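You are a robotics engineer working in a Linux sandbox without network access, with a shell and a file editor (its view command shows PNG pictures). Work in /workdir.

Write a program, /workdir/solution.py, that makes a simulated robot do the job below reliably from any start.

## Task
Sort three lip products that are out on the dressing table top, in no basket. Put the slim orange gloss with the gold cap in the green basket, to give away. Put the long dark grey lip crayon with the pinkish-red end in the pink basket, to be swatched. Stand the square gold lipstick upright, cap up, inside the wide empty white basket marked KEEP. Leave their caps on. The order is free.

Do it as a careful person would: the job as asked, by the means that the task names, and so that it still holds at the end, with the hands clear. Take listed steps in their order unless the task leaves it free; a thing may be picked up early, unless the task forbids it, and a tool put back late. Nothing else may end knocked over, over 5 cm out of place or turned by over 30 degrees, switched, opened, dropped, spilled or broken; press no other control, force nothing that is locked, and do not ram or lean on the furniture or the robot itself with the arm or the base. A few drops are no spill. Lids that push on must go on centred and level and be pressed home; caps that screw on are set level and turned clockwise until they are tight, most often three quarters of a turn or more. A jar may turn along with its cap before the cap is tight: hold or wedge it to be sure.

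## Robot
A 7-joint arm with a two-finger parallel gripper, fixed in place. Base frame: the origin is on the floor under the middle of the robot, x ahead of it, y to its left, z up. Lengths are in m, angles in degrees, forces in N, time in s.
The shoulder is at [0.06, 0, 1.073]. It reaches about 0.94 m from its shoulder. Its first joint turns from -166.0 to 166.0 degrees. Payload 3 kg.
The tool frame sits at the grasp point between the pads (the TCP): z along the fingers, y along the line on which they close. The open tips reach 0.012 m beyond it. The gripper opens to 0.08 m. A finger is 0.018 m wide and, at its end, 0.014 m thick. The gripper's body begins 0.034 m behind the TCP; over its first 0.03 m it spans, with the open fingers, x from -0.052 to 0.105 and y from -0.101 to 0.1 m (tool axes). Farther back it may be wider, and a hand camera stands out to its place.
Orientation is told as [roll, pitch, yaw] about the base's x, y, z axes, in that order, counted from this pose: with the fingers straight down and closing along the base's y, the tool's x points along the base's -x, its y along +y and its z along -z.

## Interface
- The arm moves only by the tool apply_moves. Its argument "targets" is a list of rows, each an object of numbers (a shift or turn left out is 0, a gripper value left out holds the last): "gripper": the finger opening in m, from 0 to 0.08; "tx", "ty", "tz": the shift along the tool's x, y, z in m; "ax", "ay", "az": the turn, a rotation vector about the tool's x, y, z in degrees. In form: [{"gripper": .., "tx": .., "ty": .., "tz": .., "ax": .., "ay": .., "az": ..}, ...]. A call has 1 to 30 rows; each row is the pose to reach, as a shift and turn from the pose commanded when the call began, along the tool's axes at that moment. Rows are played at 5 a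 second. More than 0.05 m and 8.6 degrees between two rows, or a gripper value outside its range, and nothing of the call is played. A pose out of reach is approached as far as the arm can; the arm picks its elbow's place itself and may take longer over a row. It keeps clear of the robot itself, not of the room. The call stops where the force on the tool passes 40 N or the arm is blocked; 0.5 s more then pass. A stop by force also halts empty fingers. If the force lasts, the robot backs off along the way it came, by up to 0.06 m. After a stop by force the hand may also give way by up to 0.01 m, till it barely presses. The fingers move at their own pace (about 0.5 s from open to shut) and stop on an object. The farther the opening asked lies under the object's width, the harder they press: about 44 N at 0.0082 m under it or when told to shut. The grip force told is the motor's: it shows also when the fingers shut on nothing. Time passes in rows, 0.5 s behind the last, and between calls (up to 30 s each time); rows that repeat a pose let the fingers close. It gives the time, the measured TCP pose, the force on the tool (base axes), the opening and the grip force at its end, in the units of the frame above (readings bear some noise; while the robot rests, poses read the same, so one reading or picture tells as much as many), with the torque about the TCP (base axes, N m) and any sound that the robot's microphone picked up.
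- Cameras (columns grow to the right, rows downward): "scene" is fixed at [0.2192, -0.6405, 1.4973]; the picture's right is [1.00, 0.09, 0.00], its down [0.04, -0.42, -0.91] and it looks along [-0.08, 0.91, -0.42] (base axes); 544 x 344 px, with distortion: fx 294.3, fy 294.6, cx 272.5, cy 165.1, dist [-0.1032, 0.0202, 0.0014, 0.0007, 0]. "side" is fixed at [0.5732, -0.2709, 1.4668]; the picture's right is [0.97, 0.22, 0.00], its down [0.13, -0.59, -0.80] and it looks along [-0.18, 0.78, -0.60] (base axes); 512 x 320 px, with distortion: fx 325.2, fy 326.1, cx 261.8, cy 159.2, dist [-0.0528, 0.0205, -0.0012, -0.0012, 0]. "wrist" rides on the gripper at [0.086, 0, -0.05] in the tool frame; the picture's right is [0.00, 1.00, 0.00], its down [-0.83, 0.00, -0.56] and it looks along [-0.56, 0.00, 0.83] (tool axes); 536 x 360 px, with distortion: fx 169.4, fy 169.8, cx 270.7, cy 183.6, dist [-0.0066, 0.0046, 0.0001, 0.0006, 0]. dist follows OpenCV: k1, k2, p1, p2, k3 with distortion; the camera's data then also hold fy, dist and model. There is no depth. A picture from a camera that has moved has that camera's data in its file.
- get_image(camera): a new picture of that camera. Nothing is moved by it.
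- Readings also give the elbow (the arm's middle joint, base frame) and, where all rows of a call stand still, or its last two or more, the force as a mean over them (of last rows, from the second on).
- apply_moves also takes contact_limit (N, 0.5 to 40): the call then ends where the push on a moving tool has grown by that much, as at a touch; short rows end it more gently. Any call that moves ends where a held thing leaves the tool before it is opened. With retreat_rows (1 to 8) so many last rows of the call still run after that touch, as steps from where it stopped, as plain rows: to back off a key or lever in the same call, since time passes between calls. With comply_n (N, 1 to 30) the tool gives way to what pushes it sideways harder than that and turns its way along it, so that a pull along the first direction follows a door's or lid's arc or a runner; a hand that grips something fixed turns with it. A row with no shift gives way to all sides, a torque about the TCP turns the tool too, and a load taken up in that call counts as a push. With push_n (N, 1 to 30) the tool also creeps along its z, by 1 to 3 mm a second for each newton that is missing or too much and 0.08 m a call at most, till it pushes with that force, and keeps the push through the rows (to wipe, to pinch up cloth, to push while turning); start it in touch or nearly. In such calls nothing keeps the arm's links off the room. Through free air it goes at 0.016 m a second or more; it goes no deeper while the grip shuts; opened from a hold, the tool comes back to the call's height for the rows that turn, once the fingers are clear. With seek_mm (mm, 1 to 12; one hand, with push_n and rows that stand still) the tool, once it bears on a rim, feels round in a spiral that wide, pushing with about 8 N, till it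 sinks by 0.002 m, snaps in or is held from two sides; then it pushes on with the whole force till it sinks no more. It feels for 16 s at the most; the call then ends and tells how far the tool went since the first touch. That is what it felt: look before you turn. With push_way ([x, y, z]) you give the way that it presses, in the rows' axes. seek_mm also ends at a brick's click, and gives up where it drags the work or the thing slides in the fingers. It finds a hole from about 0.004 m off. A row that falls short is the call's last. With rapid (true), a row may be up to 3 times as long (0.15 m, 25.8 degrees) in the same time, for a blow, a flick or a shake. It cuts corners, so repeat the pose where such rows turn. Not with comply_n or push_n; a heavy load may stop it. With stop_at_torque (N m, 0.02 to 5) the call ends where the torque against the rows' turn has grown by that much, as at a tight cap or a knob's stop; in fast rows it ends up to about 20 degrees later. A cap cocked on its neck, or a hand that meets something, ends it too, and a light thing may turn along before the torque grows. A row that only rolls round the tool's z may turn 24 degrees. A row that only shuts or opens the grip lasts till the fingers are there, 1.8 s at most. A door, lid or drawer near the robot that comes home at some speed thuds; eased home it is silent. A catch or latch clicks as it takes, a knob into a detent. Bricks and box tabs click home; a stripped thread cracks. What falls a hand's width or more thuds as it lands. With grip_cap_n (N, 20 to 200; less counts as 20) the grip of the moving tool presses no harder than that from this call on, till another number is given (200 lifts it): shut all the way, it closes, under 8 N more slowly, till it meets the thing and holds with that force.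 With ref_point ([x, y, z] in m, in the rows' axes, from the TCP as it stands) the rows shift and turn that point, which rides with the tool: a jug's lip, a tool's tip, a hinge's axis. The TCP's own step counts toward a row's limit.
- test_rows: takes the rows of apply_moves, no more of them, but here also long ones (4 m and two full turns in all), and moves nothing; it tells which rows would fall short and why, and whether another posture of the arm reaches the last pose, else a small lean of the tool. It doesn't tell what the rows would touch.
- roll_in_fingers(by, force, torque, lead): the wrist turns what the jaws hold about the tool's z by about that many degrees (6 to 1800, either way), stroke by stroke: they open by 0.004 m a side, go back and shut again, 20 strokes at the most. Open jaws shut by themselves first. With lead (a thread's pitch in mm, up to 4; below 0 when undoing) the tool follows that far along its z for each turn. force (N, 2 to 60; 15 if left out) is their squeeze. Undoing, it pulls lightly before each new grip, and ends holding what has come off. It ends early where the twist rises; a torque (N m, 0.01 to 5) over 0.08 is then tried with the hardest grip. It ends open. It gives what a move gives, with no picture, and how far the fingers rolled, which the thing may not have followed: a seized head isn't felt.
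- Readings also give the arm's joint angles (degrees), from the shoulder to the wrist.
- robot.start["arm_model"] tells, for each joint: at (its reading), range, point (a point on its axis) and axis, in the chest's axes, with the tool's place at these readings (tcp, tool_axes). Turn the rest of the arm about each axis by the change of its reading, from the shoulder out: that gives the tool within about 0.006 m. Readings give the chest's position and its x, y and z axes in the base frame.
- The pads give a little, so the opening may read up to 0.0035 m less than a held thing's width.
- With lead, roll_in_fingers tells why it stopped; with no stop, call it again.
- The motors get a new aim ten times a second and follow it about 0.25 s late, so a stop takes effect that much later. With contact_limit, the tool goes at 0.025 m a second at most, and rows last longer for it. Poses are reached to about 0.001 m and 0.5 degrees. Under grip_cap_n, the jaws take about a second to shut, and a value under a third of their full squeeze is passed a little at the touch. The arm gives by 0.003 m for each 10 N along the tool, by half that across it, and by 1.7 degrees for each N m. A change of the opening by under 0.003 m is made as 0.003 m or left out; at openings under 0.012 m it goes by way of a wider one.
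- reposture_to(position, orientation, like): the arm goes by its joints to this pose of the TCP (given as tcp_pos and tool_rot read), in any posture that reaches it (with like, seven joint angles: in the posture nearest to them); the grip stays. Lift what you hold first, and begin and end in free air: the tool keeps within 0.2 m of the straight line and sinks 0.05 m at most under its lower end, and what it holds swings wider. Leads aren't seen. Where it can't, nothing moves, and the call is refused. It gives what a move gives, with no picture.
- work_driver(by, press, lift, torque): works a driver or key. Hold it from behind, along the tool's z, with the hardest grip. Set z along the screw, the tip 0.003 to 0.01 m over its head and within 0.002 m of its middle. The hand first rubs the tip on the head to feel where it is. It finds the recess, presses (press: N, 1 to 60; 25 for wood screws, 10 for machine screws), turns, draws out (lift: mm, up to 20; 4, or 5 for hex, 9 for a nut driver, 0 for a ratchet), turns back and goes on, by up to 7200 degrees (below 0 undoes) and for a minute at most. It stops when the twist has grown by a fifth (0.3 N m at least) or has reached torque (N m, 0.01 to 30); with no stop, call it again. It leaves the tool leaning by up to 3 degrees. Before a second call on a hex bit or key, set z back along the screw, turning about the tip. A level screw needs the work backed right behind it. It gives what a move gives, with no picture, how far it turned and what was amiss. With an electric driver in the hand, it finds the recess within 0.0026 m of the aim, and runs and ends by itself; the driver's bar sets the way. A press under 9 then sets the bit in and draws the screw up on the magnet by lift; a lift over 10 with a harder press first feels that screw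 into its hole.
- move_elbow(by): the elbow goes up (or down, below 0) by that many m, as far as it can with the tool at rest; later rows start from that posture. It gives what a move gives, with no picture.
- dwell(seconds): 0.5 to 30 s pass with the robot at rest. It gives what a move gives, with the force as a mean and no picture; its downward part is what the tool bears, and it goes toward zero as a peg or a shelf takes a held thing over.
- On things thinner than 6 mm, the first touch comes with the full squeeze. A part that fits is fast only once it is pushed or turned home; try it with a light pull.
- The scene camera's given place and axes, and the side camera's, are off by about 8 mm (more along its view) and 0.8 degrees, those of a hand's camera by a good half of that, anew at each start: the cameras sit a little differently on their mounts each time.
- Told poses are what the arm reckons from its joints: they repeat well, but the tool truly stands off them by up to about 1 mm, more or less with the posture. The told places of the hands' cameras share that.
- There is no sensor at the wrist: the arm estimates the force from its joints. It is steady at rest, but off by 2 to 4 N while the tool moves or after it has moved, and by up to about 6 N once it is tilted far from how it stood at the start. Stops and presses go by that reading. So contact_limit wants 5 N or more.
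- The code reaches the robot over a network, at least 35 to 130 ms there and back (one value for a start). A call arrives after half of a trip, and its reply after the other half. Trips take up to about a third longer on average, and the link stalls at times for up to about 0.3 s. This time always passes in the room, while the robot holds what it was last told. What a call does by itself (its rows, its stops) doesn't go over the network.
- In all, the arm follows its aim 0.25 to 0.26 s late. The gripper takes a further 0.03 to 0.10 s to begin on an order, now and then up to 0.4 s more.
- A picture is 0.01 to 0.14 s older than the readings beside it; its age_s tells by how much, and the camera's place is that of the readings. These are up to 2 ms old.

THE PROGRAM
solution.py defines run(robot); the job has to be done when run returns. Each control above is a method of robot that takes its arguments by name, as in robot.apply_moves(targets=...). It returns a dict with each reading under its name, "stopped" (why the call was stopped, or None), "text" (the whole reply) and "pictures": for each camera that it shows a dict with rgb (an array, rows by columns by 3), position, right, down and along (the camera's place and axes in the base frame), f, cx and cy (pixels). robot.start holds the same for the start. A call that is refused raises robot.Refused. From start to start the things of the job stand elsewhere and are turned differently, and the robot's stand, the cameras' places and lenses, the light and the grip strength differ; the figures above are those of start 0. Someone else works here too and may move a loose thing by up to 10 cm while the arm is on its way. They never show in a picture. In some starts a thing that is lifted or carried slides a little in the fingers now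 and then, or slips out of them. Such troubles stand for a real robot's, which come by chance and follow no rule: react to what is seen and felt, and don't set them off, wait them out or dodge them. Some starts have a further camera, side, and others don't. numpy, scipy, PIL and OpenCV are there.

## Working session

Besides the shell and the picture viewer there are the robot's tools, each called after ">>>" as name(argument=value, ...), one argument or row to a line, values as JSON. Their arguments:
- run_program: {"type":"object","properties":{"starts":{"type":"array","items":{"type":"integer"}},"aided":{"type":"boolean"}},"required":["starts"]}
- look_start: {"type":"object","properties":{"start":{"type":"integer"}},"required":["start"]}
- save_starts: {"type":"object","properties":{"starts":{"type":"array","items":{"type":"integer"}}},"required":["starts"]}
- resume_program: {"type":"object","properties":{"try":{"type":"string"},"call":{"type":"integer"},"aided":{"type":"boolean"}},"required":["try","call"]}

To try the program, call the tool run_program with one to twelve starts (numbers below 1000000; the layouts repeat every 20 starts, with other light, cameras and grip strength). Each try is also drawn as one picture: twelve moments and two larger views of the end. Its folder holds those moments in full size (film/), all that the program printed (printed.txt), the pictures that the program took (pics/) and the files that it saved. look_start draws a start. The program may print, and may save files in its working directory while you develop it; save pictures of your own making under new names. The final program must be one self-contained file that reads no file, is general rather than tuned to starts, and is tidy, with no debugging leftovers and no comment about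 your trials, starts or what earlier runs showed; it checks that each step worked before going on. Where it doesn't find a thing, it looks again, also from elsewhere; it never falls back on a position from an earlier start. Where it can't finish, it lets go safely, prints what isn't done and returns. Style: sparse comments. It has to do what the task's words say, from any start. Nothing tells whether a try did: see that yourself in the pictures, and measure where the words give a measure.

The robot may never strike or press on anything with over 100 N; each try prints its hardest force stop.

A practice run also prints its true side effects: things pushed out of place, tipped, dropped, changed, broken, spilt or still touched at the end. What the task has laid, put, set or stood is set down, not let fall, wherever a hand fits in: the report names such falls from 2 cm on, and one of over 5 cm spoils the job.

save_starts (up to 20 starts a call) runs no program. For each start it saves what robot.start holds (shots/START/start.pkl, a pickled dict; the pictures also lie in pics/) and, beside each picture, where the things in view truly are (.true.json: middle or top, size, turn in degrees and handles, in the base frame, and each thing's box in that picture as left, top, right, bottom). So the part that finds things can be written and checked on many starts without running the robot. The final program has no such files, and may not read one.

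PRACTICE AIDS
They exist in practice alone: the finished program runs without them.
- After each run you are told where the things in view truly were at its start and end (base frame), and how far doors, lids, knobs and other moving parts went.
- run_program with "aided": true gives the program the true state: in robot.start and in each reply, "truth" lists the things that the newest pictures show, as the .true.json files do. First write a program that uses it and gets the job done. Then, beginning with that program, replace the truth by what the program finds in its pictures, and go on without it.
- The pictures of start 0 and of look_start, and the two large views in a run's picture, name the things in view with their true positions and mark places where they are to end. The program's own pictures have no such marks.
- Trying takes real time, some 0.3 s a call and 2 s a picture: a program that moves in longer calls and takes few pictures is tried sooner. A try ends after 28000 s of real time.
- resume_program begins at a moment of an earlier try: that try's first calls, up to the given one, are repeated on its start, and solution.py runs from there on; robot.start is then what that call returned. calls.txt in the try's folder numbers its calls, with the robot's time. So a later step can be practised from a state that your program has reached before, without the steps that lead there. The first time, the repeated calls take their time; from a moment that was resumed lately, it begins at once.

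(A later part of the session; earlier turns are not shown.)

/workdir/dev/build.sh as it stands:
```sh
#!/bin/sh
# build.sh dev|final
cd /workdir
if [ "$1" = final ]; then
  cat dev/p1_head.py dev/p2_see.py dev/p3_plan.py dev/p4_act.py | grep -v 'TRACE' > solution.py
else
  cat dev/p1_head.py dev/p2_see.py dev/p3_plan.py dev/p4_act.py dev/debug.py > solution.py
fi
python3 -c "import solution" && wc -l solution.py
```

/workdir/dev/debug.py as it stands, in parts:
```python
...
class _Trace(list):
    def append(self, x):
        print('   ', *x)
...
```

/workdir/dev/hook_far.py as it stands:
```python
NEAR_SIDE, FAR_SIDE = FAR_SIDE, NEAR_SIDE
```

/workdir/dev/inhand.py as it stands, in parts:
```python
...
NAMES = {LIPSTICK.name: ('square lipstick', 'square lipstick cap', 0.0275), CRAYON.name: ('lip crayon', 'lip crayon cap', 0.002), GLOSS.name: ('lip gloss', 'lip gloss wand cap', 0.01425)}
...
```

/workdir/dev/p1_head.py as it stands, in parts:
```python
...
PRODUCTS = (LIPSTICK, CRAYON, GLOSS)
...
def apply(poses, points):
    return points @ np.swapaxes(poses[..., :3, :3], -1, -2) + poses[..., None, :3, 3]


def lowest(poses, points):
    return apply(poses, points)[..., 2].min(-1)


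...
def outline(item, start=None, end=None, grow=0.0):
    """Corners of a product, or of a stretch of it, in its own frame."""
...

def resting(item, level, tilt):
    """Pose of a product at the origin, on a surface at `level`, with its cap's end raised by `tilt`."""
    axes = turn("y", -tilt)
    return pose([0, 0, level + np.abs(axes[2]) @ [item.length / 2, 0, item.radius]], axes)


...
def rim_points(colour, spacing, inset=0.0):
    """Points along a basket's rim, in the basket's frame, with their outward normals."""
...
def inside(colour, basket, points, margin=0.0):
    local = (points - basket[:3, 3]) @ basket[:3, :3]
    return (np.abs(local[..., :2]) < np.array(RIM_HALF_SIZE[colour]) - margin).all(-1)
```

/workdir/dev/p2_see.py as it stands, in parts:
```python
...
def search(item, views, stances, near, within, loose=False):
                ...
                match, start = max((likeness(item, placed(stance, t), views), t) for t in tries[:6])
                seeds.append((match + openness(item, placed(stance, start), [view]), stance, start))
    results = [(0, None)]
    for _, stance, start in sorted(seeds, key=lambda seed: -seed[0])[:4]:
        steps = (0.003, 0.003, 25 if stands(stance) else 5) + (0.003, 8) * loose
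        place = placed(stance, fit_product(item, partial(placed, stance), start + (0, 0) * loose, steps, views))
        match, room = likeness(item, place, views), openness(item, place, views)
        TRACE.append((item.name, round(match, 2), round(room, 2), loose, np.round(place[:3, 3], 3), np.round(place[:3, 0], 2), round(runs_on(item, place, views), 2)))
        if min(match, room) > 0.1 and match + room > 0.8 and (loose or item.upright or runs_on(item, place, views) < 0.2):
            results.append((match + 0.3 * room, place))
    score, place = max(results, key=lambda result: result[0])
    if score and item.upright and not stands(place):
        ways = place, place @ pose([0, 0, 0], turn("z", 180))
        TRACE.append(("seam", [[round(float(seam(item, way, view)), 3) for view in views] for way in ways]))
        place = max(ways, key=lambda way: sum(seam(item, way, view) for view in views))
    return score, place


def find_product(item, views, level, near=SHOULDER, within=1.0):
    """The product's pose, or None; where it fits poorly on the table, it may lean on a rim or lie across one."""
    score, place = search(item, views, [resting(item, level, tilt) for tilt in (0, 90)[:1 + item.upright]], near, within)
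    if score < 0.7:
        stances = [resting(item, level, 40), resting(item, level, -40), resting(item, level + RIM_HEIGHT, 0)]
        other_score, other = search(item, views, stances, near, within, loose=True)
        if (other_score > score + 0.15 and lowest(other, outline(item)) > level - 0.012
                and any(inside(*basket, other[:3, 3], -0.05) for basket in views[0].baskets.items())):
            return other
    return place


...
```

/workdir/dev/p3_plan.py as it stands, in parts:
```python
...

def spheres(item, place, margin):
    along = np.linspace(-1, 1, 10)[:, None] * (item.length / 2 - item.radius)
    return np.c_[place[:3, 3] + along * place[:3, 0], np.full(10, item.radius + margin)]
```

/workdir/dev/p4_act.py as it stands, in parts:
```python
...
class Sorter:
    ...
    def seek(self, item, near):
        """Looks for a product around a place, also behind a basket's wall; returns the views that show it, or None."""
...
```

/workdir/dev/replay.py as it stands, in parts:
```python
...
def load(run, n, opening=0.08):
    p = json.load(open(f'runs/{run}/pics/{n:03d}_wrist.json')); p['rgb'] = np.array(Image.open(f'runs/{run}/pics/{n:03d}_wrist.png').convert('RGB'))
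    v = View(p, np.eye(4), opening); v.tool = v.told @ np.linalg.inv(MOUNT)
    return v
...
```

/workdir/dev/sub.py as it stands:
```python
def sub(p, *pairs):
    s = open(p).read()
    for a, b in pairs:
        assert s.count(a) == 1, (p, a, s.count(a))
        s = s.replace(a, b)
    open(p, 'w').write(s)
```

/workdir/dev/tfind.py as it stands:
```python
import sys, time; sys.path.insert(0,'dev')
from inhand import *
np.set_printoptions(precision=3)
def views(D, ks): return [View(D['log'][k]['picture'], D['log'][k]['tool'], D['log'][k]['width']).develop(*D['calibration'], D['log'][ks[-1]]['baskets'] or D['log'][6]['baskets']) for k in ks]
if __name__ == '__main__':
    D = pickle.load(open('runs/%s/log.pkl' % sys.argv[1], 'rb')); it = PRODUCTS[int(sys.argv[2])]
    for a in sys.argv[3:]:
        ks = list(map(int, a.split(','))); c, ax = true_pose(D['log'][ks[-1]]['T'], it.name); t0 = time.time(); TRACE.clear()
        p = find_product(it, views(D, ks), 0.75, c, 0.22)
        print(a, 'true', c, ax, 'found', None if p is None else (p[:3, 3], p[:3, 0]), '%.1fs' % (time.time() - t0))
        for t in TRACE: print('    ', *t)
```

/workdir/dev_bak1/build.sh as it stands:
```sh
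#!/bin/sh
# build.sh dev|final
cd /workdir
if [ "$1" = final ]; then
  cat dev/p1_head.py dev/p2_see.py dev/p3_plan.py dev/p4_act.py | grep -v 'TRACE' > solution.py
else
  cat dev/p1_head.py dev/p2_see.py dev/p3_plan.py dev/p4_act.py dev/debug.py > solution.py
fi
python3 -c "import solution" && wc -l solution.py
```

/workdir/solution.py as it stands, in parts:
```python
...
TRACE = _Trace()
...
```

>>> run_program(
  starts=[226,227,220,238,235,233],
  aided=true,
)

```text
start 226: the program ran to its end; ended at 227 s after 100 calls; force stops 0; side effects: none; picture: runs/030_start226/film.png
truly, at the start (base frame, m): lip gloss middle [0.259, 0.583, 0.757], turned -47.0 degrees; give away basket top [0.661, 0.268, 0.752], turned 18.0 degrees; lip crayon middle [0.346, 0.529, 0.757], turned -45.0 degrees; to swatch basket top [0.093, 0.677, 0.752], turned 119.0 degrees; square lipstick middle [0.389, 0.431, 0.765], turned -45.0 degrees; keep basket top [0.529, 0.6, 0.752], turned -45.0 degrees; square lipstick cap middle [0.389, 0.431, 0.809], turned -45.0 degrees; give away basket middle [0.661, 0.268, 0.778], turned 18.0 degrees; lip crayon cap middle [0.373, 0.557, 0.757], turned -45.0 degrees; keep basket middle [0.529, 0.6, 0.778], turned -45.0 degrees; lip gloss wand cap middle [0.274, 0.596, 0.757], turned -47.0 degrees
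truly, at the end (base frame, m): lip gloss middle [0.65, 0.264, 0.76], turned -72.0 degrees; give away basket top [0.661, 0.268, 0.752], turned 18.0 degrees; lip crayon middle [0.105, 0.65, 0.76], turned 29.0 degrees; to swatch basket top [0.093, 0.677, 0.752], turned 119.0 degrees; square lipstick middle [0.529, 0.596, 0.768], turned -44.0 degrees; keep basket top [0.529, 0.6, 0.752], turned -45.0 degrees; square lipstick cap middle [0.529, 0.596, 0.811], turned -44.0 degrees; give away basket middle [0.661, 0.268, 0.778], turned 18.0 degrees; keep basket middle [0.529, 0.6, 0.778], turned -45.0 degrees; lip gloss wand cap middle [0.669, 0.271, 0.76], turned -72.0 degrees
truly, parts that move: cooler door turns from 0 (shut) to 115 (open) degrees: 0 at the start, 0 to 0 on the way, 0 at the end; right unit top drawer slides from 0 (shut) to 400 (open) mm: 0 at the start, 0 to 0 on the way, 0 at the end; parcel scale tare button slides from 0 (shut) to 2 (open) mm: -0 at the start, -0 to -0 on the way, -0 at the end; make-up remover spray trigger turns from 0 (shut) to 20 (open) degrees: -0 at the start, -0 to -0 on the way, -0 at the end; lipstick carton flap turns from 0 (shut) to 170 (open) degrees: -0 at the start, -0 to -0 on the way, -0 at the end; lipstick carton flap turns from 0 (shut) to 170 (open) degrees: -0 at the start, -0 to -0 on the way, -0 at the end; lipstick twist barrel turns from 0 (shut) to 360 (open) degrees: -0 at the start, -0 to -0 on the way, -0 at the end; lipstick twist barrel turns from 0 (shut) to 360 (open) degrees: -0 at the start, -0 to -0 on the way, -0 at the end
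no setbacks  cpu 75

start 227: the program ran to its end; ended at 269 s after 128 calls; force stops 0; side effects: none; picture: runs/030_start227/film.png
truly, at the start (base frame, m): lip gloss middle [0.259, 0.583, 0.757], turned -47.0 degrees; give away basket top [0.625, 0.265, 0.752], turned 8.0 degrees; lip crayon middle [0.345, 0.53, 0.757], turned -45.0 degrees; to swatch basket top [0.059, 0.727, 0.752], turned 25.0 degrees; square lipstick middle [0.389, 0.431, 0.765], turned -45.0 degrees; keep basket top [0.529, 0.6, 0.752], turned -45.0 degrees; to swatch basket middle [0.059, 0.727, 0.778], turned 25.0 degrees; lip gloss wand cap middle [0.274, 0.596, 0.757], turned -47.0 degrees; square lipstick cap middle [0.389, 0.431, 0.809], turned -45.0 degrees; lipstick carton flap middle [0.219, 0.853, 0.832], turned to -0.0 degrees (shut 0.0, open 170.0); lip crayon cap middle [0.373, 0.557, 0.757], turned -45.0 degrees; round liquid lipstick middle [0.28, 0.774, 0.758], turned -94.0 degrees; clear-topped lipstick cap middle [0.197, 0.863, 0.803], turned -41.0 degrees; clear-topped lipstick cap middle [0.183, 0.876, 0.803], turned -41.0 degrees; lipstick carton flap middle [0.237, 0.874, 0.832], turned to -0.0 degrees (shut 0.0, open 170.0); lipstick carton middle [0.219, 0.853, 0.792], turned -41.0 degrees
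truly, at the end (base frame, m): lip gloss middle [0.608, 0.262, 0.76], turned -82.0 degrees; give away basket top [0.625, 0.265, 0.752], turned 8.0 degrees; lip crayon middle [0.089, 0.739, 0.76], turned 115.0 degrees; to swatch basket top [0.059, 0.726, 0.752], turned 25.0 degrees; square lipstick middle [0.527, 0.597, 0.768], turned -45.0 degrees; keep basket top [0.529, 0.6, 0.752], turned -45.0 degrees; square lipstick cap middle [0.527, 0.597, 0.811], turned -45.0 degrees; give away basket middle [0.625, 0.265, 0.778], turned 8.0 degrees; lip gloss wand cap middle [0.628, 0.265, 0.76], turned -82.0 degrees; keep basket middle [0.529, 0.6, 0.778], turned -45.0 degrees
truly, parts that move: lipstick carton flap turns from 0 (shut) to 170 (open) degrees: -0 at the start, -0 to -0 on the way, -0 at the end; lipstick carton flap turns from 0 (shut) to 170 (open) degrees: -0 at the start, -0 to -0 on the way, -0 at the end; parcel scale tare button slides from 0 (shut) to 2 (open) mm: -0 at the start, -0 to -0 on the way, -0 at the end; cooler door turns from 0 (shut) to 115 (open) degrees: 0 at the start, 0 to 0 on the way, 0 at the end; right unit top drawer slides from 0 (shut) to 400 (open) mm: 0 at the start, 0 to 0 on the way, 0 at the end; make-up remover spray trigger turns from 0 (shut) to 20 (open) degrees: -0 at the start, -0 to -0 on the way, -0 at the end; lipstick carton flap turns from 0 (shut) to 170 (open) degrees: -0 at the start, -0 to -0 on the way, -0 at the end; lipstick bullet slides from 0 (shut) to 16 (open) mm: -0 at the start, -0 to -0 on the way, -0 at the end
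The dark grey lip crayon: stopped in row 17: the held thing left the tool; the commanded pose is now the measured one.  cpu 68

start 220: the program ran to its end; ended at 218 s after 97 calls; force stops 0; side effects: none; picture: runs/030_start220/film.png
truly, at the start (base frame, m): lip gloss middle [0.259, 0.653, 0.757], turned -47.0 degrees; give away basket top [0.696, 0.327, 0.752], turned 19.0 degrees; lip crayon middle [0.345, 0.6, 0.757], turned -45.0 degrees; to swatch basket top [-0.019, 0.881, 0.752], turned 120.0 degrees; square lipstick middle [0.389, 0.502, 0.765], turned -45.0 degrees; keep basket top [0.529, 0.671, 0.752], turned -45.0 degrees
truly, at the end (base frame, m): lip gloss middle [0.679, 0.322, 0.76], turned -69.0 degrees; give away basket top [0.696, 0.328, 0.752], turned 20.0 degrees; lip crayon middle [0.004, 0.84, 0.76], turned 30.0 degrees; to swatch basket top [-0.019, 0.88, 0.752], turned 119.0 degrees; square lipstick middle [0.533, 0.637, 0.768], turned -105.0 degrees; keep basket top [0.529, 0.671, 0.752], turned -45.0 degrees; square lipstick cap middle [0.533, 0.637, 0.811], turned -105.0 degrees; give away basket middle [0.696, 0.328, 0.778], turned 20.0 degrees; lip gloss wand cap middle [0.698, 0.329, 0.76], turned -69.0 degrees; keep basket middle [0.529, 0.671, 0.778], turned -45.0 degrees
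truly, parts that move: lipstick carton flap turns from 0 (shut) to 170 (open) degrees: -0 at the start, -0 to -0 on the way, -0 at the end; lipstick carton flap turns from 0 (shut) to 170 (open) degrees: -0 at the start, -0 to -0 on the way, -0 at the end; parcel scale tare button slides from 0 (shut) to 2 (open) mm: -0 at the start, -0 to -0 on the way, -0 at the end; cooler door turns from 0 (shut) to 115 (open) degrees: 0 at the start, 0 to 0 on the way, 0 at the end; right unit top drawer slides from 0 (shut) to 400 (open) mm: 0 at the start, 0 to 0 on the way, 0 at the end; make-up remover spray trigger turns from 0 (shut) to 20 (open) degrees: -0 at the start, -0 to -0 on the way, -0 at the end; lipstick carton flap turns from 0 (shut) to 170 (open) degrees: -0 at the start, -0 to -0 on the way, -0 at the end; lipstick twist barrel turns from 0 (shut) to 360 (open) degrees: -0 at the start, -0 to -0 on the way, -0 at the end
no setbacks  cpu 61

start 238: the program ran to its end; ended at 232 s after 104 calls; force stops 0; side effects: none; picture: runs/030_start238/film.png
truly, at the start (base frame, m): lip gloss middle [0.33, 0.583, 0.757], turned -47.0 degrees; give away basket top [0.803, 0.333, 0.752], turned -103.0 degrees; lip crayon middle [0.416, 0.529, 0.757], turned -45.0 degrees; to swatch basket top [0.238, 0.607, 0.752], turned -136.0 degrees; square lipstick middle [0.46, 0.431, 0.765], turned -45.0 degrees; keep basket top [0.6, 0.6, 0.752], turned -45.0 degrees; square lipstick cap middle [0.46, 0.431, 0.809], turned -45.0 degrees; lip crayon cap middle [0.444, 0.557, 0.757], turned -45.0 degrees; to swatch basket middle [0.238, 0.607, 0.778], turned -136.0 degrees; lip gloss wand cap middle [0.345, 0.596, 0.757], turned -47.0 degrees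; keep basket middle [0.6, 0.6, 0.778], turned -45.0 degrees; round liquid lipstick middle [0.351, 0.774, 0.758], turned -94.0 degrees; round liquid lipstick wand cap middle [0.373, 0.772, 0.758], turned -94.0 degrees
truly, at the end (base frame, m): lip gloss middle [0.787, 0.273, 0.76], turned -14.0 degrees; give away basket top [0.802, 0.333, 0.752], turned -103.0 degrees; lip crayon middle [0.257, 0.622, 0.76], turned -48.0 degrees; to swatch basket top [0.238, 0.606, 0.752], turned -136.0 degrees; square lipstick middle [0.585, 0.585, 0.768], turned -90.0 degrees; keep basket top [0.6, 0.6, 0.752], turned -45.0 degrees; square lipstick cap middle [0.585, 0.585, 0.811], turned -90.0 degrees; to swatch basket middle [0.238, 0.606, 0.778], turned -136.0 degrees; keep basket middle [0.6, 0.6, 0.778], turned -45.0 degrees; lip crayon cap middle [0.286, 0.648, 0.76], turned -48.0 degrees
truly, parts that move: lipstick carton flap turns from 0 (shut) to 170 (open) degrees: -0 at the start, -0 to -0 on the way, -0 at the end; lipstick carton flap turns from 0 (shut) to 170 (open) degrees: -0 at the start, -0 to -0 on the way, -0 at the end; parcel scale tare button slides from 0 (shut) to 2 (open) mm: -0 at the start, -0 to -0 on the way, -0 at the end; cooler door turns from 0 (shut) to 115 (open) degrees: 0 at the start, 0 to 0 on the way, 0 at the end; right unit top drawer slides from 0 (shut) to 400 (open) mm: 0 at the start, 0 to 0 on the way, 0 at the end; make-up remover spray trigger turns from 0 (shut) to 20 (open) degrees: -0 at the start, -0 to -0 on the way, -0 at the end; lipstick carton flap turns from 0 (shut) to 170 (open) degrees: -0 at the start, -0 to -0 on the way, -0 at the end; lipstick twist barrel turns from 0 (shut) to 360 (open) degrees: -0 at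 the start, -0 to -0 on the way, -0 at the end
no setbacks  cpu 73

start 235: the program ran to its end; ended at 215 s after 97 calls; force stops 0; side effects: none; picture: runs/030_start235/film.png
truly, at the start (base frame, m): lip gloss middle [0.259, 0.583, 0.757], turned -47.0 degrees; give away basket top [0.503, 0.279, 0.752], turned -97.0 degrees; lip crayon middle [0.345, 0.53, 0.757], turned -45.0 degrees; to swatch basket top [0.094, 0.682, 0.752], turned -23.0 degrees; square lipstick middle [0.389, 0.431, 0.765], turned -45.0 degrees; keep basket top [0.529, 0.6, 0.752], turned -45.0 degrees; give away basket middle [0.503, 0.279, 0.778], turned -97.0 degrees; square lipstick cap middle [0.389, 0.431, 0.809], turned -45.0 degrees; lip crayon cap middle [0.373, 0.557, 0.757], turned -45.0 degrees
truly, at the end (base frame, m): lip gloss middle [0.5, 0.269, 0.76], turned -7.0 degrees; give away basket top [0.502, 0.279, 0.752], turned -97.0 degrees; lip crayon middle [0.068, 0.682, 0.76], turned -109.0 degrees; to swatch basket top [0.095, 0.681, 0.752], turned -23.0 degrees; square lipstick middle [0.528, 0.597, 0.768], turned -44.0 degrees; keep basket top [0.529, 0.6, 0.752], turned -45.0 degrees; give away basket middle [0.502, 0.279, 0.778], turned -97.0 degrees; lip gloss wand cap middle [0.503, 0.289, 0.76], turned -7.0 degrees; square lipstick cap middle [0.528, 0.597, 0.811], turned -44.0 degrees; keep basket middle [0.529, 0.6, 0.778], turned -45.0 degrees
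truly, parts that move: cooler door turns from 0 (shut) to 115 (open) degrees: 0 at the start, 0 to 0 on the way, 0 at the end; right unit top drawer slides from 0 (shut) to 400 (open) mm: 0 at the start, 0 to 0 on the way, 0 at the end; parcel scale tare button slides from 0 (shut) to 2 (open) mm: -0 at the start, -0 to -0 on the way, -0 at the end; lipstick carton flap turns from 0 (shut) to 170 (open) degrees: -0 at the start, -0 to -0 on the way, -0 at the end; lipstick carton flap turns from 0 (shut) to 170 (open) degrees: -0 at the start, -0 to -0 on the way, -0 at the end; lipstick carton flap turns from 0 (shut) to 170 (open) degrees: -0 at the start, -0 to -0 on the way, -0 at the end; lipstick twist barrel turns from 0 (shut) to 360 (open) degrees: -0 at the start, -0 to -0 on the way, -0 at the end; lipstick twist barrel turns from 0 (shut) to 360 (open) degrees: -0 at the start, -0 to -0 on the way, -0 at the end
no setbacks  cpu 69

start 233: the program ran to its end; ended at 218 s after 97 calls; force stops 0; side effects: none; picture: runs/030_start233/film.png
truly, at the start (base frame, m): lip gloss middle [0.259, 0.653, 0.757], turned -47.0 degrees; give away basket top [0.52, 0.411, 0.752], turned -68.0 degrees; lip crayon middle [0.346, 0.6, 0.757], turned -45.0 degrees; to swatch basket top [-0.004, 0.871, 0.752], turned 130.0 degrees; square lipstick middle [0.389, 0.502, 0.765], turned -45.0 degrees; keep basket top [0.529, 0.67, 0.752], turned -45.0 degrees; give away basket middle [0.52, 0.411, 0.778], turned -68.0 degrees; square lipstick cap middle [0.389, 0.502, 0.809], turned -45.0 degrees; lip crayon cap middle [0.373, 0.628, 0.757], turned -45.0 degrees; keep basket middle [0.529, 0.67, 0.778], turned -45.0 degrees
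truly, at the end (base frame, m): lip gloss middle [0.524, 0.398, 0.76], turned 24.0 degrees; give away basket top [0.519, 0.411, 0.752], turned -68.0 degrees; lip crayon middle [0.024, 0.836, 0.76], turned 41.0 degrees; to swatch basket top [-0.004, 0.871, 0.752], turned 130.0 degrees; square lipstick middle [0.533, 0.638, 0.768], turned -105.0 degrees; keep basket top [0.529, 0.671, 0.752], turned -45.0 degrees; give away basket middle [0.519, 0.411, 0.778], turned -68.0 degrees; lip gloss wand cap middle [0.515, 0.417, 0.76], turned 24.0 degrees; square lipstick cap middle [0.533, 0.638, 0.811], turned -105.0 degrees; keep basket middle [0.529, 0.671, 0.778], turned -45.0 degrees
truly, parts that move: cooler door turns from 0 (shut) to 115 (open) degrees: 0 at the start, 0 to 0 on the way, 0 at the end; right unit top drawer slides from 0 (shut) to 400 (open) mm: 0 at the start, 0 to 0 on the way, 0 at the end; parcel scale tare button slides from 0 (shut) to 2 (open) mm: -0 at the start, -0 to -0 on the way, -0 at the end; lipstick carton flap turns from 0 (shut) to 170 (open) degrees: -0 at the start, -0 to -0 on the way, -0 at the end; lipstick carton flap turns from 0 (shut) to 170 (open) degrees: -0 at the start, -0 to -0 on the way, -0 at the end; lipstick twist barrel turns from 0 (shut) to 360 (open) degrees: -0 at the start, -0 to -0 on the way, -0 at the end; make-up remover spray trigger turns from 0 (shut) to 20 (open) degrees: -0 at the start, -0 to -0 on the way, -0 at the end; lipstick carton flap turns from 0 (shut) to 170 (open) degrees: -0 at the start, -0 to -0 on the way, -0 at the end
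no setbacks  cpu 56
```

```bash
cd /workdir
grep -v "^[0-9]* apply" runs/029_start303/trace.txt | sed -n 76,110p | cut -c1-150; cat > dev/tloose.py <<'E'
import sys, time; sys.path.insert(0,'dev')
from inhand import *
np.set_printoptions(precision=3)
for f in sorted(glob.glob('runs/*/log.pkl')):
    if int(f[5:8]) < 14: continue
    D = pickle.load(open(f,'rb'))
    if not isinstance(D, dict): continue
    for it in PRODUCTS:
        ks = []
        for k,o in enumerate(D['log']):
            n = NAMES[it.name][0]
            if o['item'] or n not in o['T'] or 'centre' not in o['T'][n]: continue
            t = o['T'][n]
            if (8 < t['tilt'] % 90 < 82 or (t['centre'][2] > 0.78)) and t['centre'][2] > 0.7: ks.append((k, t['tilt'], t['centre'][2]))
        if ks: print(f, it.name, ks)
E
python dev/tloose.py | cut -c1-260
```

```text
    dark grey lip crayon 0.11 0.7 True [0.287 0.902 0.702] [-0.1   0.72 -0.69] 0.51
    dark grey lip crayon -0.06 0.83 True [0.319 0.827 0.771] [ 0.37  0.66 -0.65] -0.41
    dark grey lip crayon 0.36 0.86 True [0.334 0.857 0.741] [-0.32 -0.69  0.65] -0.36
    dark grey lip crayon 0.31 0.91 True [0.331 0.855 0.744] [ 0.83  0.38 -0.4 ] 0.24
>> seek dark grey lip crayon 
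87 picture 26
90 picture 27
    dark grey lip crayon 0.45 0.86 False [0.34  0.839 0.756] [ 1.  -0.1  0. ] 0.6
    dark grey lip crayon 0.45 0.86 False [0.34  0.839 0.756] [ 1.  -0.1  0. ] 0.6
    dark grey lip crayon -0.59 0.95 False [0.07  0.76  0.756] [-1.   -0.07  0.  ] -1.0
    dark grey lip crayon -0.6 0.96 False [0.071 0.76  0.756] [-1.   -0.07  0.  ] -1.0
    dark grey lip crayon 0.3 0.96 True [0.284 0.794 0.812] [ 0.94  0.17 -0.28] 0.04
    dark grey lip crayon 0.0 0.85 True [0.33  0.823 0.781] [ 0.89 -0.29  0.35] 0.53
    dark grey lip crayon 0.12 0.76 True [0.262 0.801 0.805] [ 0.52  0.53 -0.67] 0.53
    dark grey lip crayon 0.5 0.93 True [0.294 0.806 0.798] [ 0.93  0.2  -0.31] 0.6
93 picture 28
96 picture 29
    dark grey lip crayon 0.97 0.73 False [0.068 0.749 0.756] [-0.99 -0.13  0.  ] -1.0
    dark grey lip crayon 0.97 0.73 False [0.068 0.749 0.756] [-0.99 -0.13  0.  ] -1.0
>> relocate dark grey lip crayon
>> seek dark grey lip crayon 
100 picture 30
103 picture 31
    dark grey lip crayon -0.5 0.97 False [0.071 0.759 0.756] [-1.   -0.07  0.  ] -1.0
    dark grey lip crayon -0.5 0.97 False [0.071 0.759 0.756] [-1.   -0.07  0.  ] -1.0
    dark grey lip crayon 0.57 0.75 True [0.282 0.826 0.774] [ 0.55  0.5  -0.67] 0.84
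    dark grey lip crayon 0.0 0.94 True [0.293 0.804 0.802] [ 0.99  0.08 -0.14] 0.21
    dark grey lip crayon 0.44 0.92 True [0.122 0.787 0.699] [ 0.01  0.4  -0.92] 0.39
    dark grey lip crayon 0.0 0.76 True [0.059 0.859 0.512] [-0.08 -0.38  0.92] -0.25
106 picture 32
109 picture 33
    dark grey lip crayon 1.0 0.73 False [0.068 0.749 0.756] [-0.99 -0.13  0.  ] -1.0
    dark grey lip crayon 1.0 0.73 False [0.068 0.749 0.756] [-0.99 -0.13  0.  ] -1.0
    confirm pink 0.85 [0.0008 0.1331]
>> take orange gloss
runs/015_start66/log.pkl square gold lipstick [(7, 49, 0.771), (8, 49, 0.771), (9, 49, 0.771), (10, 49, 0.771), (11, 49, 0.771), (12, 49, 0.771), (13, 49, 0.771), (14, 49, 0.771), (15, 49, 0.771), (16, 49, 0.771), (17, 49, 0.771), (18, 49, 0.771), (19, 49, 0.7
```

```bash
cd /workdir && python - <<'E'
import sys; sys.path.insert(0,'dev')
from sub import sub
sub('dev/p2_see.py',
('''        if (other_score > score + 0.15 and lowest(other, outline(item)) > level - 0.012
                and any(inside(*basket, other[:3, 3], -0.05) for basket in views[0].baskets.items())):
            return other
''','''        if other_score > score + 0.15 and any(propped(item, other, *basket) for basket in views[0].baskets.items()):
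            return other
'''),
('''(loose or item.upright or runs_on''','''(item.upright or runs_on'''),
('''def find_product(item''','''def propped(item, place, colour, basket):
    """Whether a product could rest like this, leaning on a basket's rim or lying across it."""
    rim = apply(basket, rim_points(colour, 0.008)[0])
    touches = np.linalg.norm(rim[:, None] - spheres(item, place, 0)[:, :3], axis=-1).min() < item.radius + 0.015
    foot = lowest(place, outline(item)) - basket[2, 3]
    return touches and (abs(foot) < 0.012 or foot > 0 and inside(colour, basket, place[:3, 3]))


def find_product(item'''))
S='''def spheres(item, place, margin):
    along = np.linspace(-1, 1, 10)[:, None] * (item.length / 2 - item.radius)
    return np.c_[place[:3, 3] + along * place[:3, 0], np.full(10, item.radius + margin)]


'''
s=open('dev/p3_plan.py').read(); print(repr(s[-330:]))
s=s.replace(S,''); open('dev/p3_plan.py','w').write(s); assert 'def spheres' not in s
sub('dev/p1_head.py',('def resting(item',S+'def resting(item'))
E
dev/build.sh final; grep -n -B5 -A3 "^# ------" solution.py | head -40
python - <<'E'
import pickle,numpy as np
D=pickle.load(open('/workdir/runs/015_start66/log.pkl','rb'))
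print([(k,round(o['width'],3),round(o['tool'][2,3],2),len(o['baskets'])) for k,o in enumerate(D['log'])][:40])
E
```

```text
']\n    k = np.argmin(heights + middles[:, 2])\n    return shifted(tools[k], spot + [-middles[k, 0], -middles[k, 1], heights[k]])\n\n\ndef spheres(item, place, margin):\n    along = np.linspace(-1, 1, 10)[:, None] * (item.length / 2 - item.radius)\n    return np.c_[place[:3, 3] + along * place[:3, 0], np.full(10, item.radius + margin)]\n'
1090 solution.py
130-def inside(colour, basket, points, margin=0.0):
131-    local = (points - basket[:3, 3]) @ basket[:3, :3]
132-    return (np.abs(local[..., :2]) < np.array(RIM_HALF_SIZE[colour]) - margin).all(-1)
133-
134-
135:# ---------------------------------------------------------------- seeing
136-
137-COLOUR_TESTS = {
138-    "red": lambda light, r, b: (r - 0.38, b + 0.15),
--
511-    basket, match = max((fit_basket(colour, seed, views, 0.003, free_height) for _, seed in seeds[:3]), key=lambda fit: fit[1])
512-    tint = tinted(colour, basket, views)
513-    return basket if match > 0.25 and tint > 0 else None
514-
515-
516:# ---------------------------------------------------------------- planning
517-
518-def hand(yaw, pitch=0.0, roll=0.0):
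519-    """Tool axes: fingers down, pitched about their closing line, rolled about the level line across it."""
--
700-def spheres(item, place, margin):
701-    along = np.linspace(-1, 1, 10)[:, None] * (item.length / 2 - item.radius)
702-    return np.c_[place[:3, 3] + along * place[:3, 0], np.full(10, item.radius + margin)]
703-
704-
705:# ---------------------------------------------------------------- acting
706-
707-# Viewpoints as (bearing, distance from the shoulder, height over the table, twist, pitch).
708-SWEEPS = (((88, 0.66, 0.27, 0, 10), (72, 0.64, 0.24, -45, 5), (60, 0.62, 0.29, 45, 25),
[(0, 0.08, np.float64(1.02), 0), (1, 0.08, np.float64(0.99), 0), (2, 0.08, np.float64(1.04), 0), (3, 0.08, np.float64(1.02), 0), (4, 0.08, np.float64(0.99), 0), (5, 0.08, np.float64(1.02), 0), (6, 0.052, np.float64(0.87), 3), (7, 0.08, np.float64(0.91), 3), (8, 0.08, np.float64(0.91), 3), (9, 0.08, np.float64(0.91), 3), (10, 0.08, np.float64(0.91), 3), (11, 0.08, np.float64(1.02), 0), (12, 0.08, np.float64(0.99), 0), (13, 0.08, np.float64(1.04), 0), (14, 0.08, np.float64(1.02), 0), (15, 0.08, np.float64(0.99), 0), (16, 0.08, np.float64(1.02), 0), (17, 0.08, np.float64(1.02), 3), (18, 0.08, np.float64(1.02), 3), (19, 0.08, np.float64(0.99), 3), (20, 0.08, np.float64(1.02), 3), (21, 0.08, np.float64(0.99), 3), (22, 0.08, np.float64(1.02), 3), (23, 0.08, np.float64(1.02), 0), (24, 0.08, np.float64(0.99), 0), (25, 0.08, np.float64(1.04), 0), (26, 0.08, np.float64(1.02), 0), (27, 0.08, np.float64(0.99), 0), (28, 0.08, np.float64(1.02), 0), (29, 0.08, np.float64(1.02), 3), (30, 0.08, np.float64(1.02), 3), (31, 0.08, np.float64(0.99), 3), (32, 0.08, np.float64(1.02), 3), (33, 0.08, np.float64(0.99), 3), (34, 0.08, np.float64(1.02), 3), (35, 0.08, np.float64(1.02), 0), (36, 0.08, np.float64(0.99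), 0), (37, 0.08, np.float64(1.04), 0), (38, 0.08, np.float64(1.02), 0), (39, 0.08, np.float64(0.99), 0)]Traceback (most recent call last):
  File "<stdin>", line 27, in <module>
AssertionError
```

```bash
cd /workdir && python - <<'E'
import sys; sys.path.insert(0,'dev')
from sub import sub
S='''def spheres(item, place, margin):
    along = np.linspace(-1, 1, 10)[:, None] * (item.length / 2 - item.radius)
    return np.c_[place[:3, 3] + along * place[:3, 0], np.full(10, item.radius + margin)]
'''
sub('dev/p3_plan.py',('\n\n'+S,''))
sub('dev/p1_head.py',('def resting(item',S+'\n\ndef resting(item'))
E
dev/build.sh final; grep -n -B4 -A2 "^# ------.*acting" solution.py; grep -n "def spheres" solution.py
python dev/tfind.py 015_start66 0 7,8 9,10 11,12,13,14,15,16 17,18,19,20,21,22 2>&1 | cut -c1-170; python dev/tfind.py 029_start303 1 26,27 28,29 30,31 | cut -c1-170
```

```text
1090 solution.py
701-    k = np.argmin(heights + middles[:, 2])
702-    return shifted(tools[k], spot + [-middles[k, 0], -middles[k, 1], heights[k]])
703-
704-
705:# ---------------------------------------------------------------- acting
706-
707-# Viewpoints as (bearing, distance from the shoulder, height over the table, twist, pitch).
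107:def spheres(item, place, margin):
7,8 true [0.511 0.546 0.789] [-0.4   -0.636  0.66 ] found (array([0.499, 0.525, 0.793]), array([-0.,  0.,  1.])) 1.2s
     square gold lipstick 0.25 0.73 False [0.521 0.541 0.76 ] [-0.17 -0.98  0.  ] -1.0
     square gold lipstick 0.33 0.77 False [0.508 0.552 0.76 ] [0.71 0.71 0.  ] -1.0
     square gold lipstick 0.53 0.76 False [0.499 0.525 0.793] [0. 0. 1.] -0.84
     square gold lipstick 0.54 0.76 False [0.499 0.525 0.793] [-0.  0.  1.] -0.84
9,10 true [0.511 0.546 0.789] [-0.4   -0.636  0.66 ] found (array([0.5  , 0.526, 0.793]), array([-0.,  0.,  1.])) 0.9s
     square gold lipstick 0.1 0.83 False [0.518 0.565 0.76 ] [0.79 0.62 0.  ] -1.0
     square gold lipstick 0.01 0.85 False [0.525 0.556 0.76 ] [-0.09 -1.    0.  ] -1.0
     square gold lipstick 0.49 0.88 False [0.5   0.526 0.793] [-0.  0.  1.] -1.0
     square gold lipstick 0.48 0.88 False [0.5   0.526 0.793] [-0. -0.  1.] -1.0
11,12,13,14,15,16 true [0.511 0.546 0.789] [-0.4   -0.636  0.66 ] found (array([0.512, 0.544, 0.788]), array([-0.396, -0.627,  0.671])) 6.9s
     square gold lipstick 0.22 0.8 False [0.506 0.534 0.793] [-0.  0.  1.] -0.88
     square gold lipstick -0.03 0.93 False [0.502 0.575 0.76 ] [-0.97  0.25  0.  ] -0.75
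     square gold lipstick 0.26 0.82 False [0.505 0.533 0.793] [-0.  0.  1.] -0.89
     square gold lipstick -0.1 0.89 False [0.525 0.543 0.76 ] [-0.02 -1.    0.  ] -0.96
     square gold lipstick 1.0 0.99 True [0.512 0.544 0.788] [-0.4  -0.63  0.67] 0.13
     square gold lipstick 1.0 0.99 True [0.512 0.544 0.788] [ 0.4   0.63 -0.67] -0.08
     square gold lipstick 1.0 0.99 True [0.512 0.544 0.788] [-0.4  -0.63  0.67] 0.12
     square gold lipstick 1.0 0.99 True [0.512 0.544 0.788] [ 0.4   0.63 -0.67] -0.07
     seam [[0.05, 0.003, 0.002, 0.001, 0.002, 0.009], [0.0, 0.009, 0.001, 0.001, 0.002, 0.003]]
17,18,19,20,21,22 true [0.511 0.546 0.789] [-0.4   -0.636  0.66 ] found (array([0.512, 0.545, 0.788]), array([-0.4  , -0.626,  0.67 ])) 8.4s
     square gold lipstick -0.12 0.85 False [0.543 0.553 0.76 ] [ 0.75 -0.66  0.  ] -0.69
     square gold lipstick 0.27 0.84 False [0.499 0.524 0.793] [-0.  0.  1.] -1.0
     square gold lipstick -0.12 0.85 False [0.543 0.553 0.76 ] [ 0.75 -0.66  0.  ] -0.69
     square gold lipstick -0.12 0.85 False [0.542 0.553 0.76 ] [-0.75  0.66  0.  ] -0.98
     square gold lipstick 0.94 0.98 True [0.512 0.545 0.788] [-0.4  -0.63  0.67] 0.26
     square gold lipstick 0.94 0.98 True [0.512 0.545 0.788] [ 0.4   0.63 -0.67] 0.01
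     square gold lipstick 0.94 0.98 True [0.512 0.545 0.788] [-0.4  -0.63  0.67] 0.26
     square gold lipstick 0.94 0.98 True [0.512 0.545 0.788] [ 0.4   0.63 -0.67] 0.01
     seam [[0.0, 0.002, 0.0, 0.002, 0.024, 0.0], [0.0, 0.002, 0.0, 0.005, 0.004, 0.0]]
26,27 true [0.073 0.753 0.76 ] [0.995 0.105 0.   ] found None 5.9s
     dark grey lip crayon -0.6 0.96 False [0.071 0.759 0.757] [-1.   -0.07  0.  ] -1.0
     dark grey lip crayon -0.58 0.95 False [0.07  0.759 0.757] [-1.   -0.07  0.  ] -1.0
     dark grey lip crayon 0.46 0.87 True [0.33  0.831 0.766] [ 1.   -0.03 -0.07] 0.73
     dark grey lip crayon 0.2 0.96 True [0.284 0.79  0.816] [ 0.97  0.12 -0.23] -0.15
     dark grey lip crayon 0.5 0.91 True [0.316 0.822 0.778] [ 0.98  0.07 -0.17] 0.89
     dark grey lip crayon 0.59 0.27 True [0.187 0.947 0.809] [ 0.8  -0.59  0.09] 0.39
28,29 true [0.073 0.753 0.76 ] [0.995 0.105 0.   ] found (array([0.068, 0.749, 0.757]), array([-0.992, -0.126,  0.   ])) 0.7s
     dark grey lip crayon 0.97 0.72 False [0.068 0.749 0.757] [-0.99 -0.13  0.  ] -1.0
     dark grey lip crayon 0.97 0.72 False [0.068 0.749 0.757] [-0.99 -0.13  0.  ] -1.0
30,31 true [0.073 0.753 0.76 ] [0.995 0.105 0.   ] found None 6.3s
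     dark grey lip crayon -0.51 0.97 False [0.071 0.759 0.757] [-1.   -0.08  0.  ] -1.0
     dark grey lip crayon -0.51 0.97 False [0.071 0.759 0.757] [-1.   -0.07  0.  ] -1.0
     dark grey lip crayon 0.69 0.73 True [0.294 0.839 0.761] [ 0.54  0.53 -0.65] 0.96
     dark grey lip crayon 0.0 0.91 True [0.309 0.817 0.787] [ 0.99  0.06 -0.09] 0.5
     dark grey lip crayon 0.0 0.2 True [-0.248  1.429 -0.908] [-0.13  0.37 -0.92] -1.0
     dark grey lip crayon -0.09 0.97 True [0.099 0.775 0.724] [-0.3   0.35 -0.89] -0.15
```

```bash
cd /workdir && python - <<'E'
import sys; sys.path.insert(0,'dev')
from sub import sub
sub('dev/p2_see.py',("    if score < 0.7:\n","    if score < (0.95 if item.upright else 0.7):\n"))
E
python dev/tfind.py 015_start66 0 7,8 9,10 2>&1 | cut -c1-170; cat dev/tall.py
```

```text
7,8 true [0.511 0.546 0.789] [-0.4   -0.636  0.66 ] found (array([0.512, 0.546, 0.789]), array([-0.392, -0.634,  0.667])) 2.6s
     square gold lipstick 0.25 0.73 False [0.521 0.541 0.76 ] [-0.17 -0.98  0.  ] -1.0
     square gold lipstick 0.33 0.77 False [0.508 0.552 0.76 ] [0.71 0.71 0.  ] -1.0
     square gold lipstick 0.53 0.76 False [0.499 0.525 0.793] [0. 0. 1.] -0.84
     square gold lipstick 0.54 0.76 False [0.499 0.525 0.793] [-0.  0.  1.] -0.84
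     square gold lipstick 0.94 0.89 True [0.512 0.546 0.789] [-0.39 -0.64  0.67] 0.12
     square gold lipstick 0.95 0.89 True [0.512 0.546 0.789] [ 0.39  0.63 -0.67] -0.66
     square gold lipstick 0.95 0.89 True [0.512 0.546 0.789] [-0.39 -0.63  0.67] 0.13
     square gold lipstick 0.95 0.89 True [0.512 0.546 0.789] [ 0.39  0.63 -0.67] -0.66
     seam [[0.003, 0.003], [0.018, 0.019]]
9,10 true [0.511 0.546 0.789] [-0.4   -0.636  0.66 ] found (array([0.511, 0.545, 0.79 ]), array([-0.39 , -0.634,  0.667])) 2.2s
     square gold lipstick 0.1 0.83 False [0.518 0.565 0.76 ] [0.79 0.62 0.  ] -1.0
     square gold lipstick 0.01 0.85 False [0.525 0.556 0.76 ] [-0.09 -1.    0.  ] -1.0
     square gold lipstick 0.49 0.88 False [0.5   0.526 0.793] [-0.  0.  1.] -1.0
     square gold lipstick 0.48 0.88 False [0.5   0.526 0.793] [-0. -0.  1.] -1.0
     square gold lipstick 0.96 0.97 True [0.511 0.545 0.79 ] [-0.39 -0.63  0.67] 0.47
     square gold lipstick 0.96 0.97 True [0.511 0.545 0.79 ] [ 0.39  0.63 -0.67] -0.21
     square gold lipstick 0.96 0.97 True [0.511 0.545 0.79 ] [-0.39 -0.64  0.67] 0.47
     square gold lipstick 0.96 0.97 True [0.511 0.545 0.79 ] [ 0.39  0.63 -0.67] -0.21
     seam [[0.0, 0.002], [0.001, 0.001]]
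# every logged inspect pair / sweep: find each product and compare with the truth
import sys, re; sys.path.insert(0,'dev')
from tfind import *
for f in sorted(glob.glob('runs/%s/trace.txt' % sys.argv[1])):
    D = pickle.load(open(f.replace('trace.txt', 'log.pkl'), 'rb')); lines = open(f).read().splitlines(); out = []
    jobs = [(it, list(range(6)), None) for it in PRODUCTS]
    for i, l in enumerate(lines):
        if l.startswith('>> relocate'):
            ks = [int(m.split()[-1]) for m in lines[i:i+14] if ' picture ' in m][:2]
            if len(ks) == 2: jobs.append((ITEM[l[12:]], ks, 0.22))
    for it, ks, w in jobs[:9]:
        c, ax = true_pose(D['log'][ks[-1]]['T'], it.name); TRACE.clear()
        p = find_product(it, views(D, ks), 0.75, *([c, w] if w else []))
        T = [t for t in TRACE if t[0] == it.name]
        good = [t for t in T if np.linalg.norm(t[4] - c) < 0.015]; bad = [t for t in T if np.linalg.norm(t[4] - c) > 0.06 and min(t[1:3]) > 0.1]
        out.append('%s%s %s %.2f/%.2f%s' % (it.name.split()[-1][:2], '' if w else 'S', 'NONE' if p is None else '%.0f' % (1e3*np.linalg.norm(p[:3, 3] - c)), *max([t[1:3] for t in good], default=(0, 0)), ' !%.2f/%.2f' % max([t[1:3] for t in bad], key=sum) if bad else ''))
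    print(f.split('/')[1], ' | '.join(out), flush=True)
```

```bash
cd /workdir && dev/build.sh final && cp solution.py dev/final_v3.py && grep -c "TRACE\|FAR_SIDE, NEAR" solution.py
```

```text
1090 solution.py
0
```

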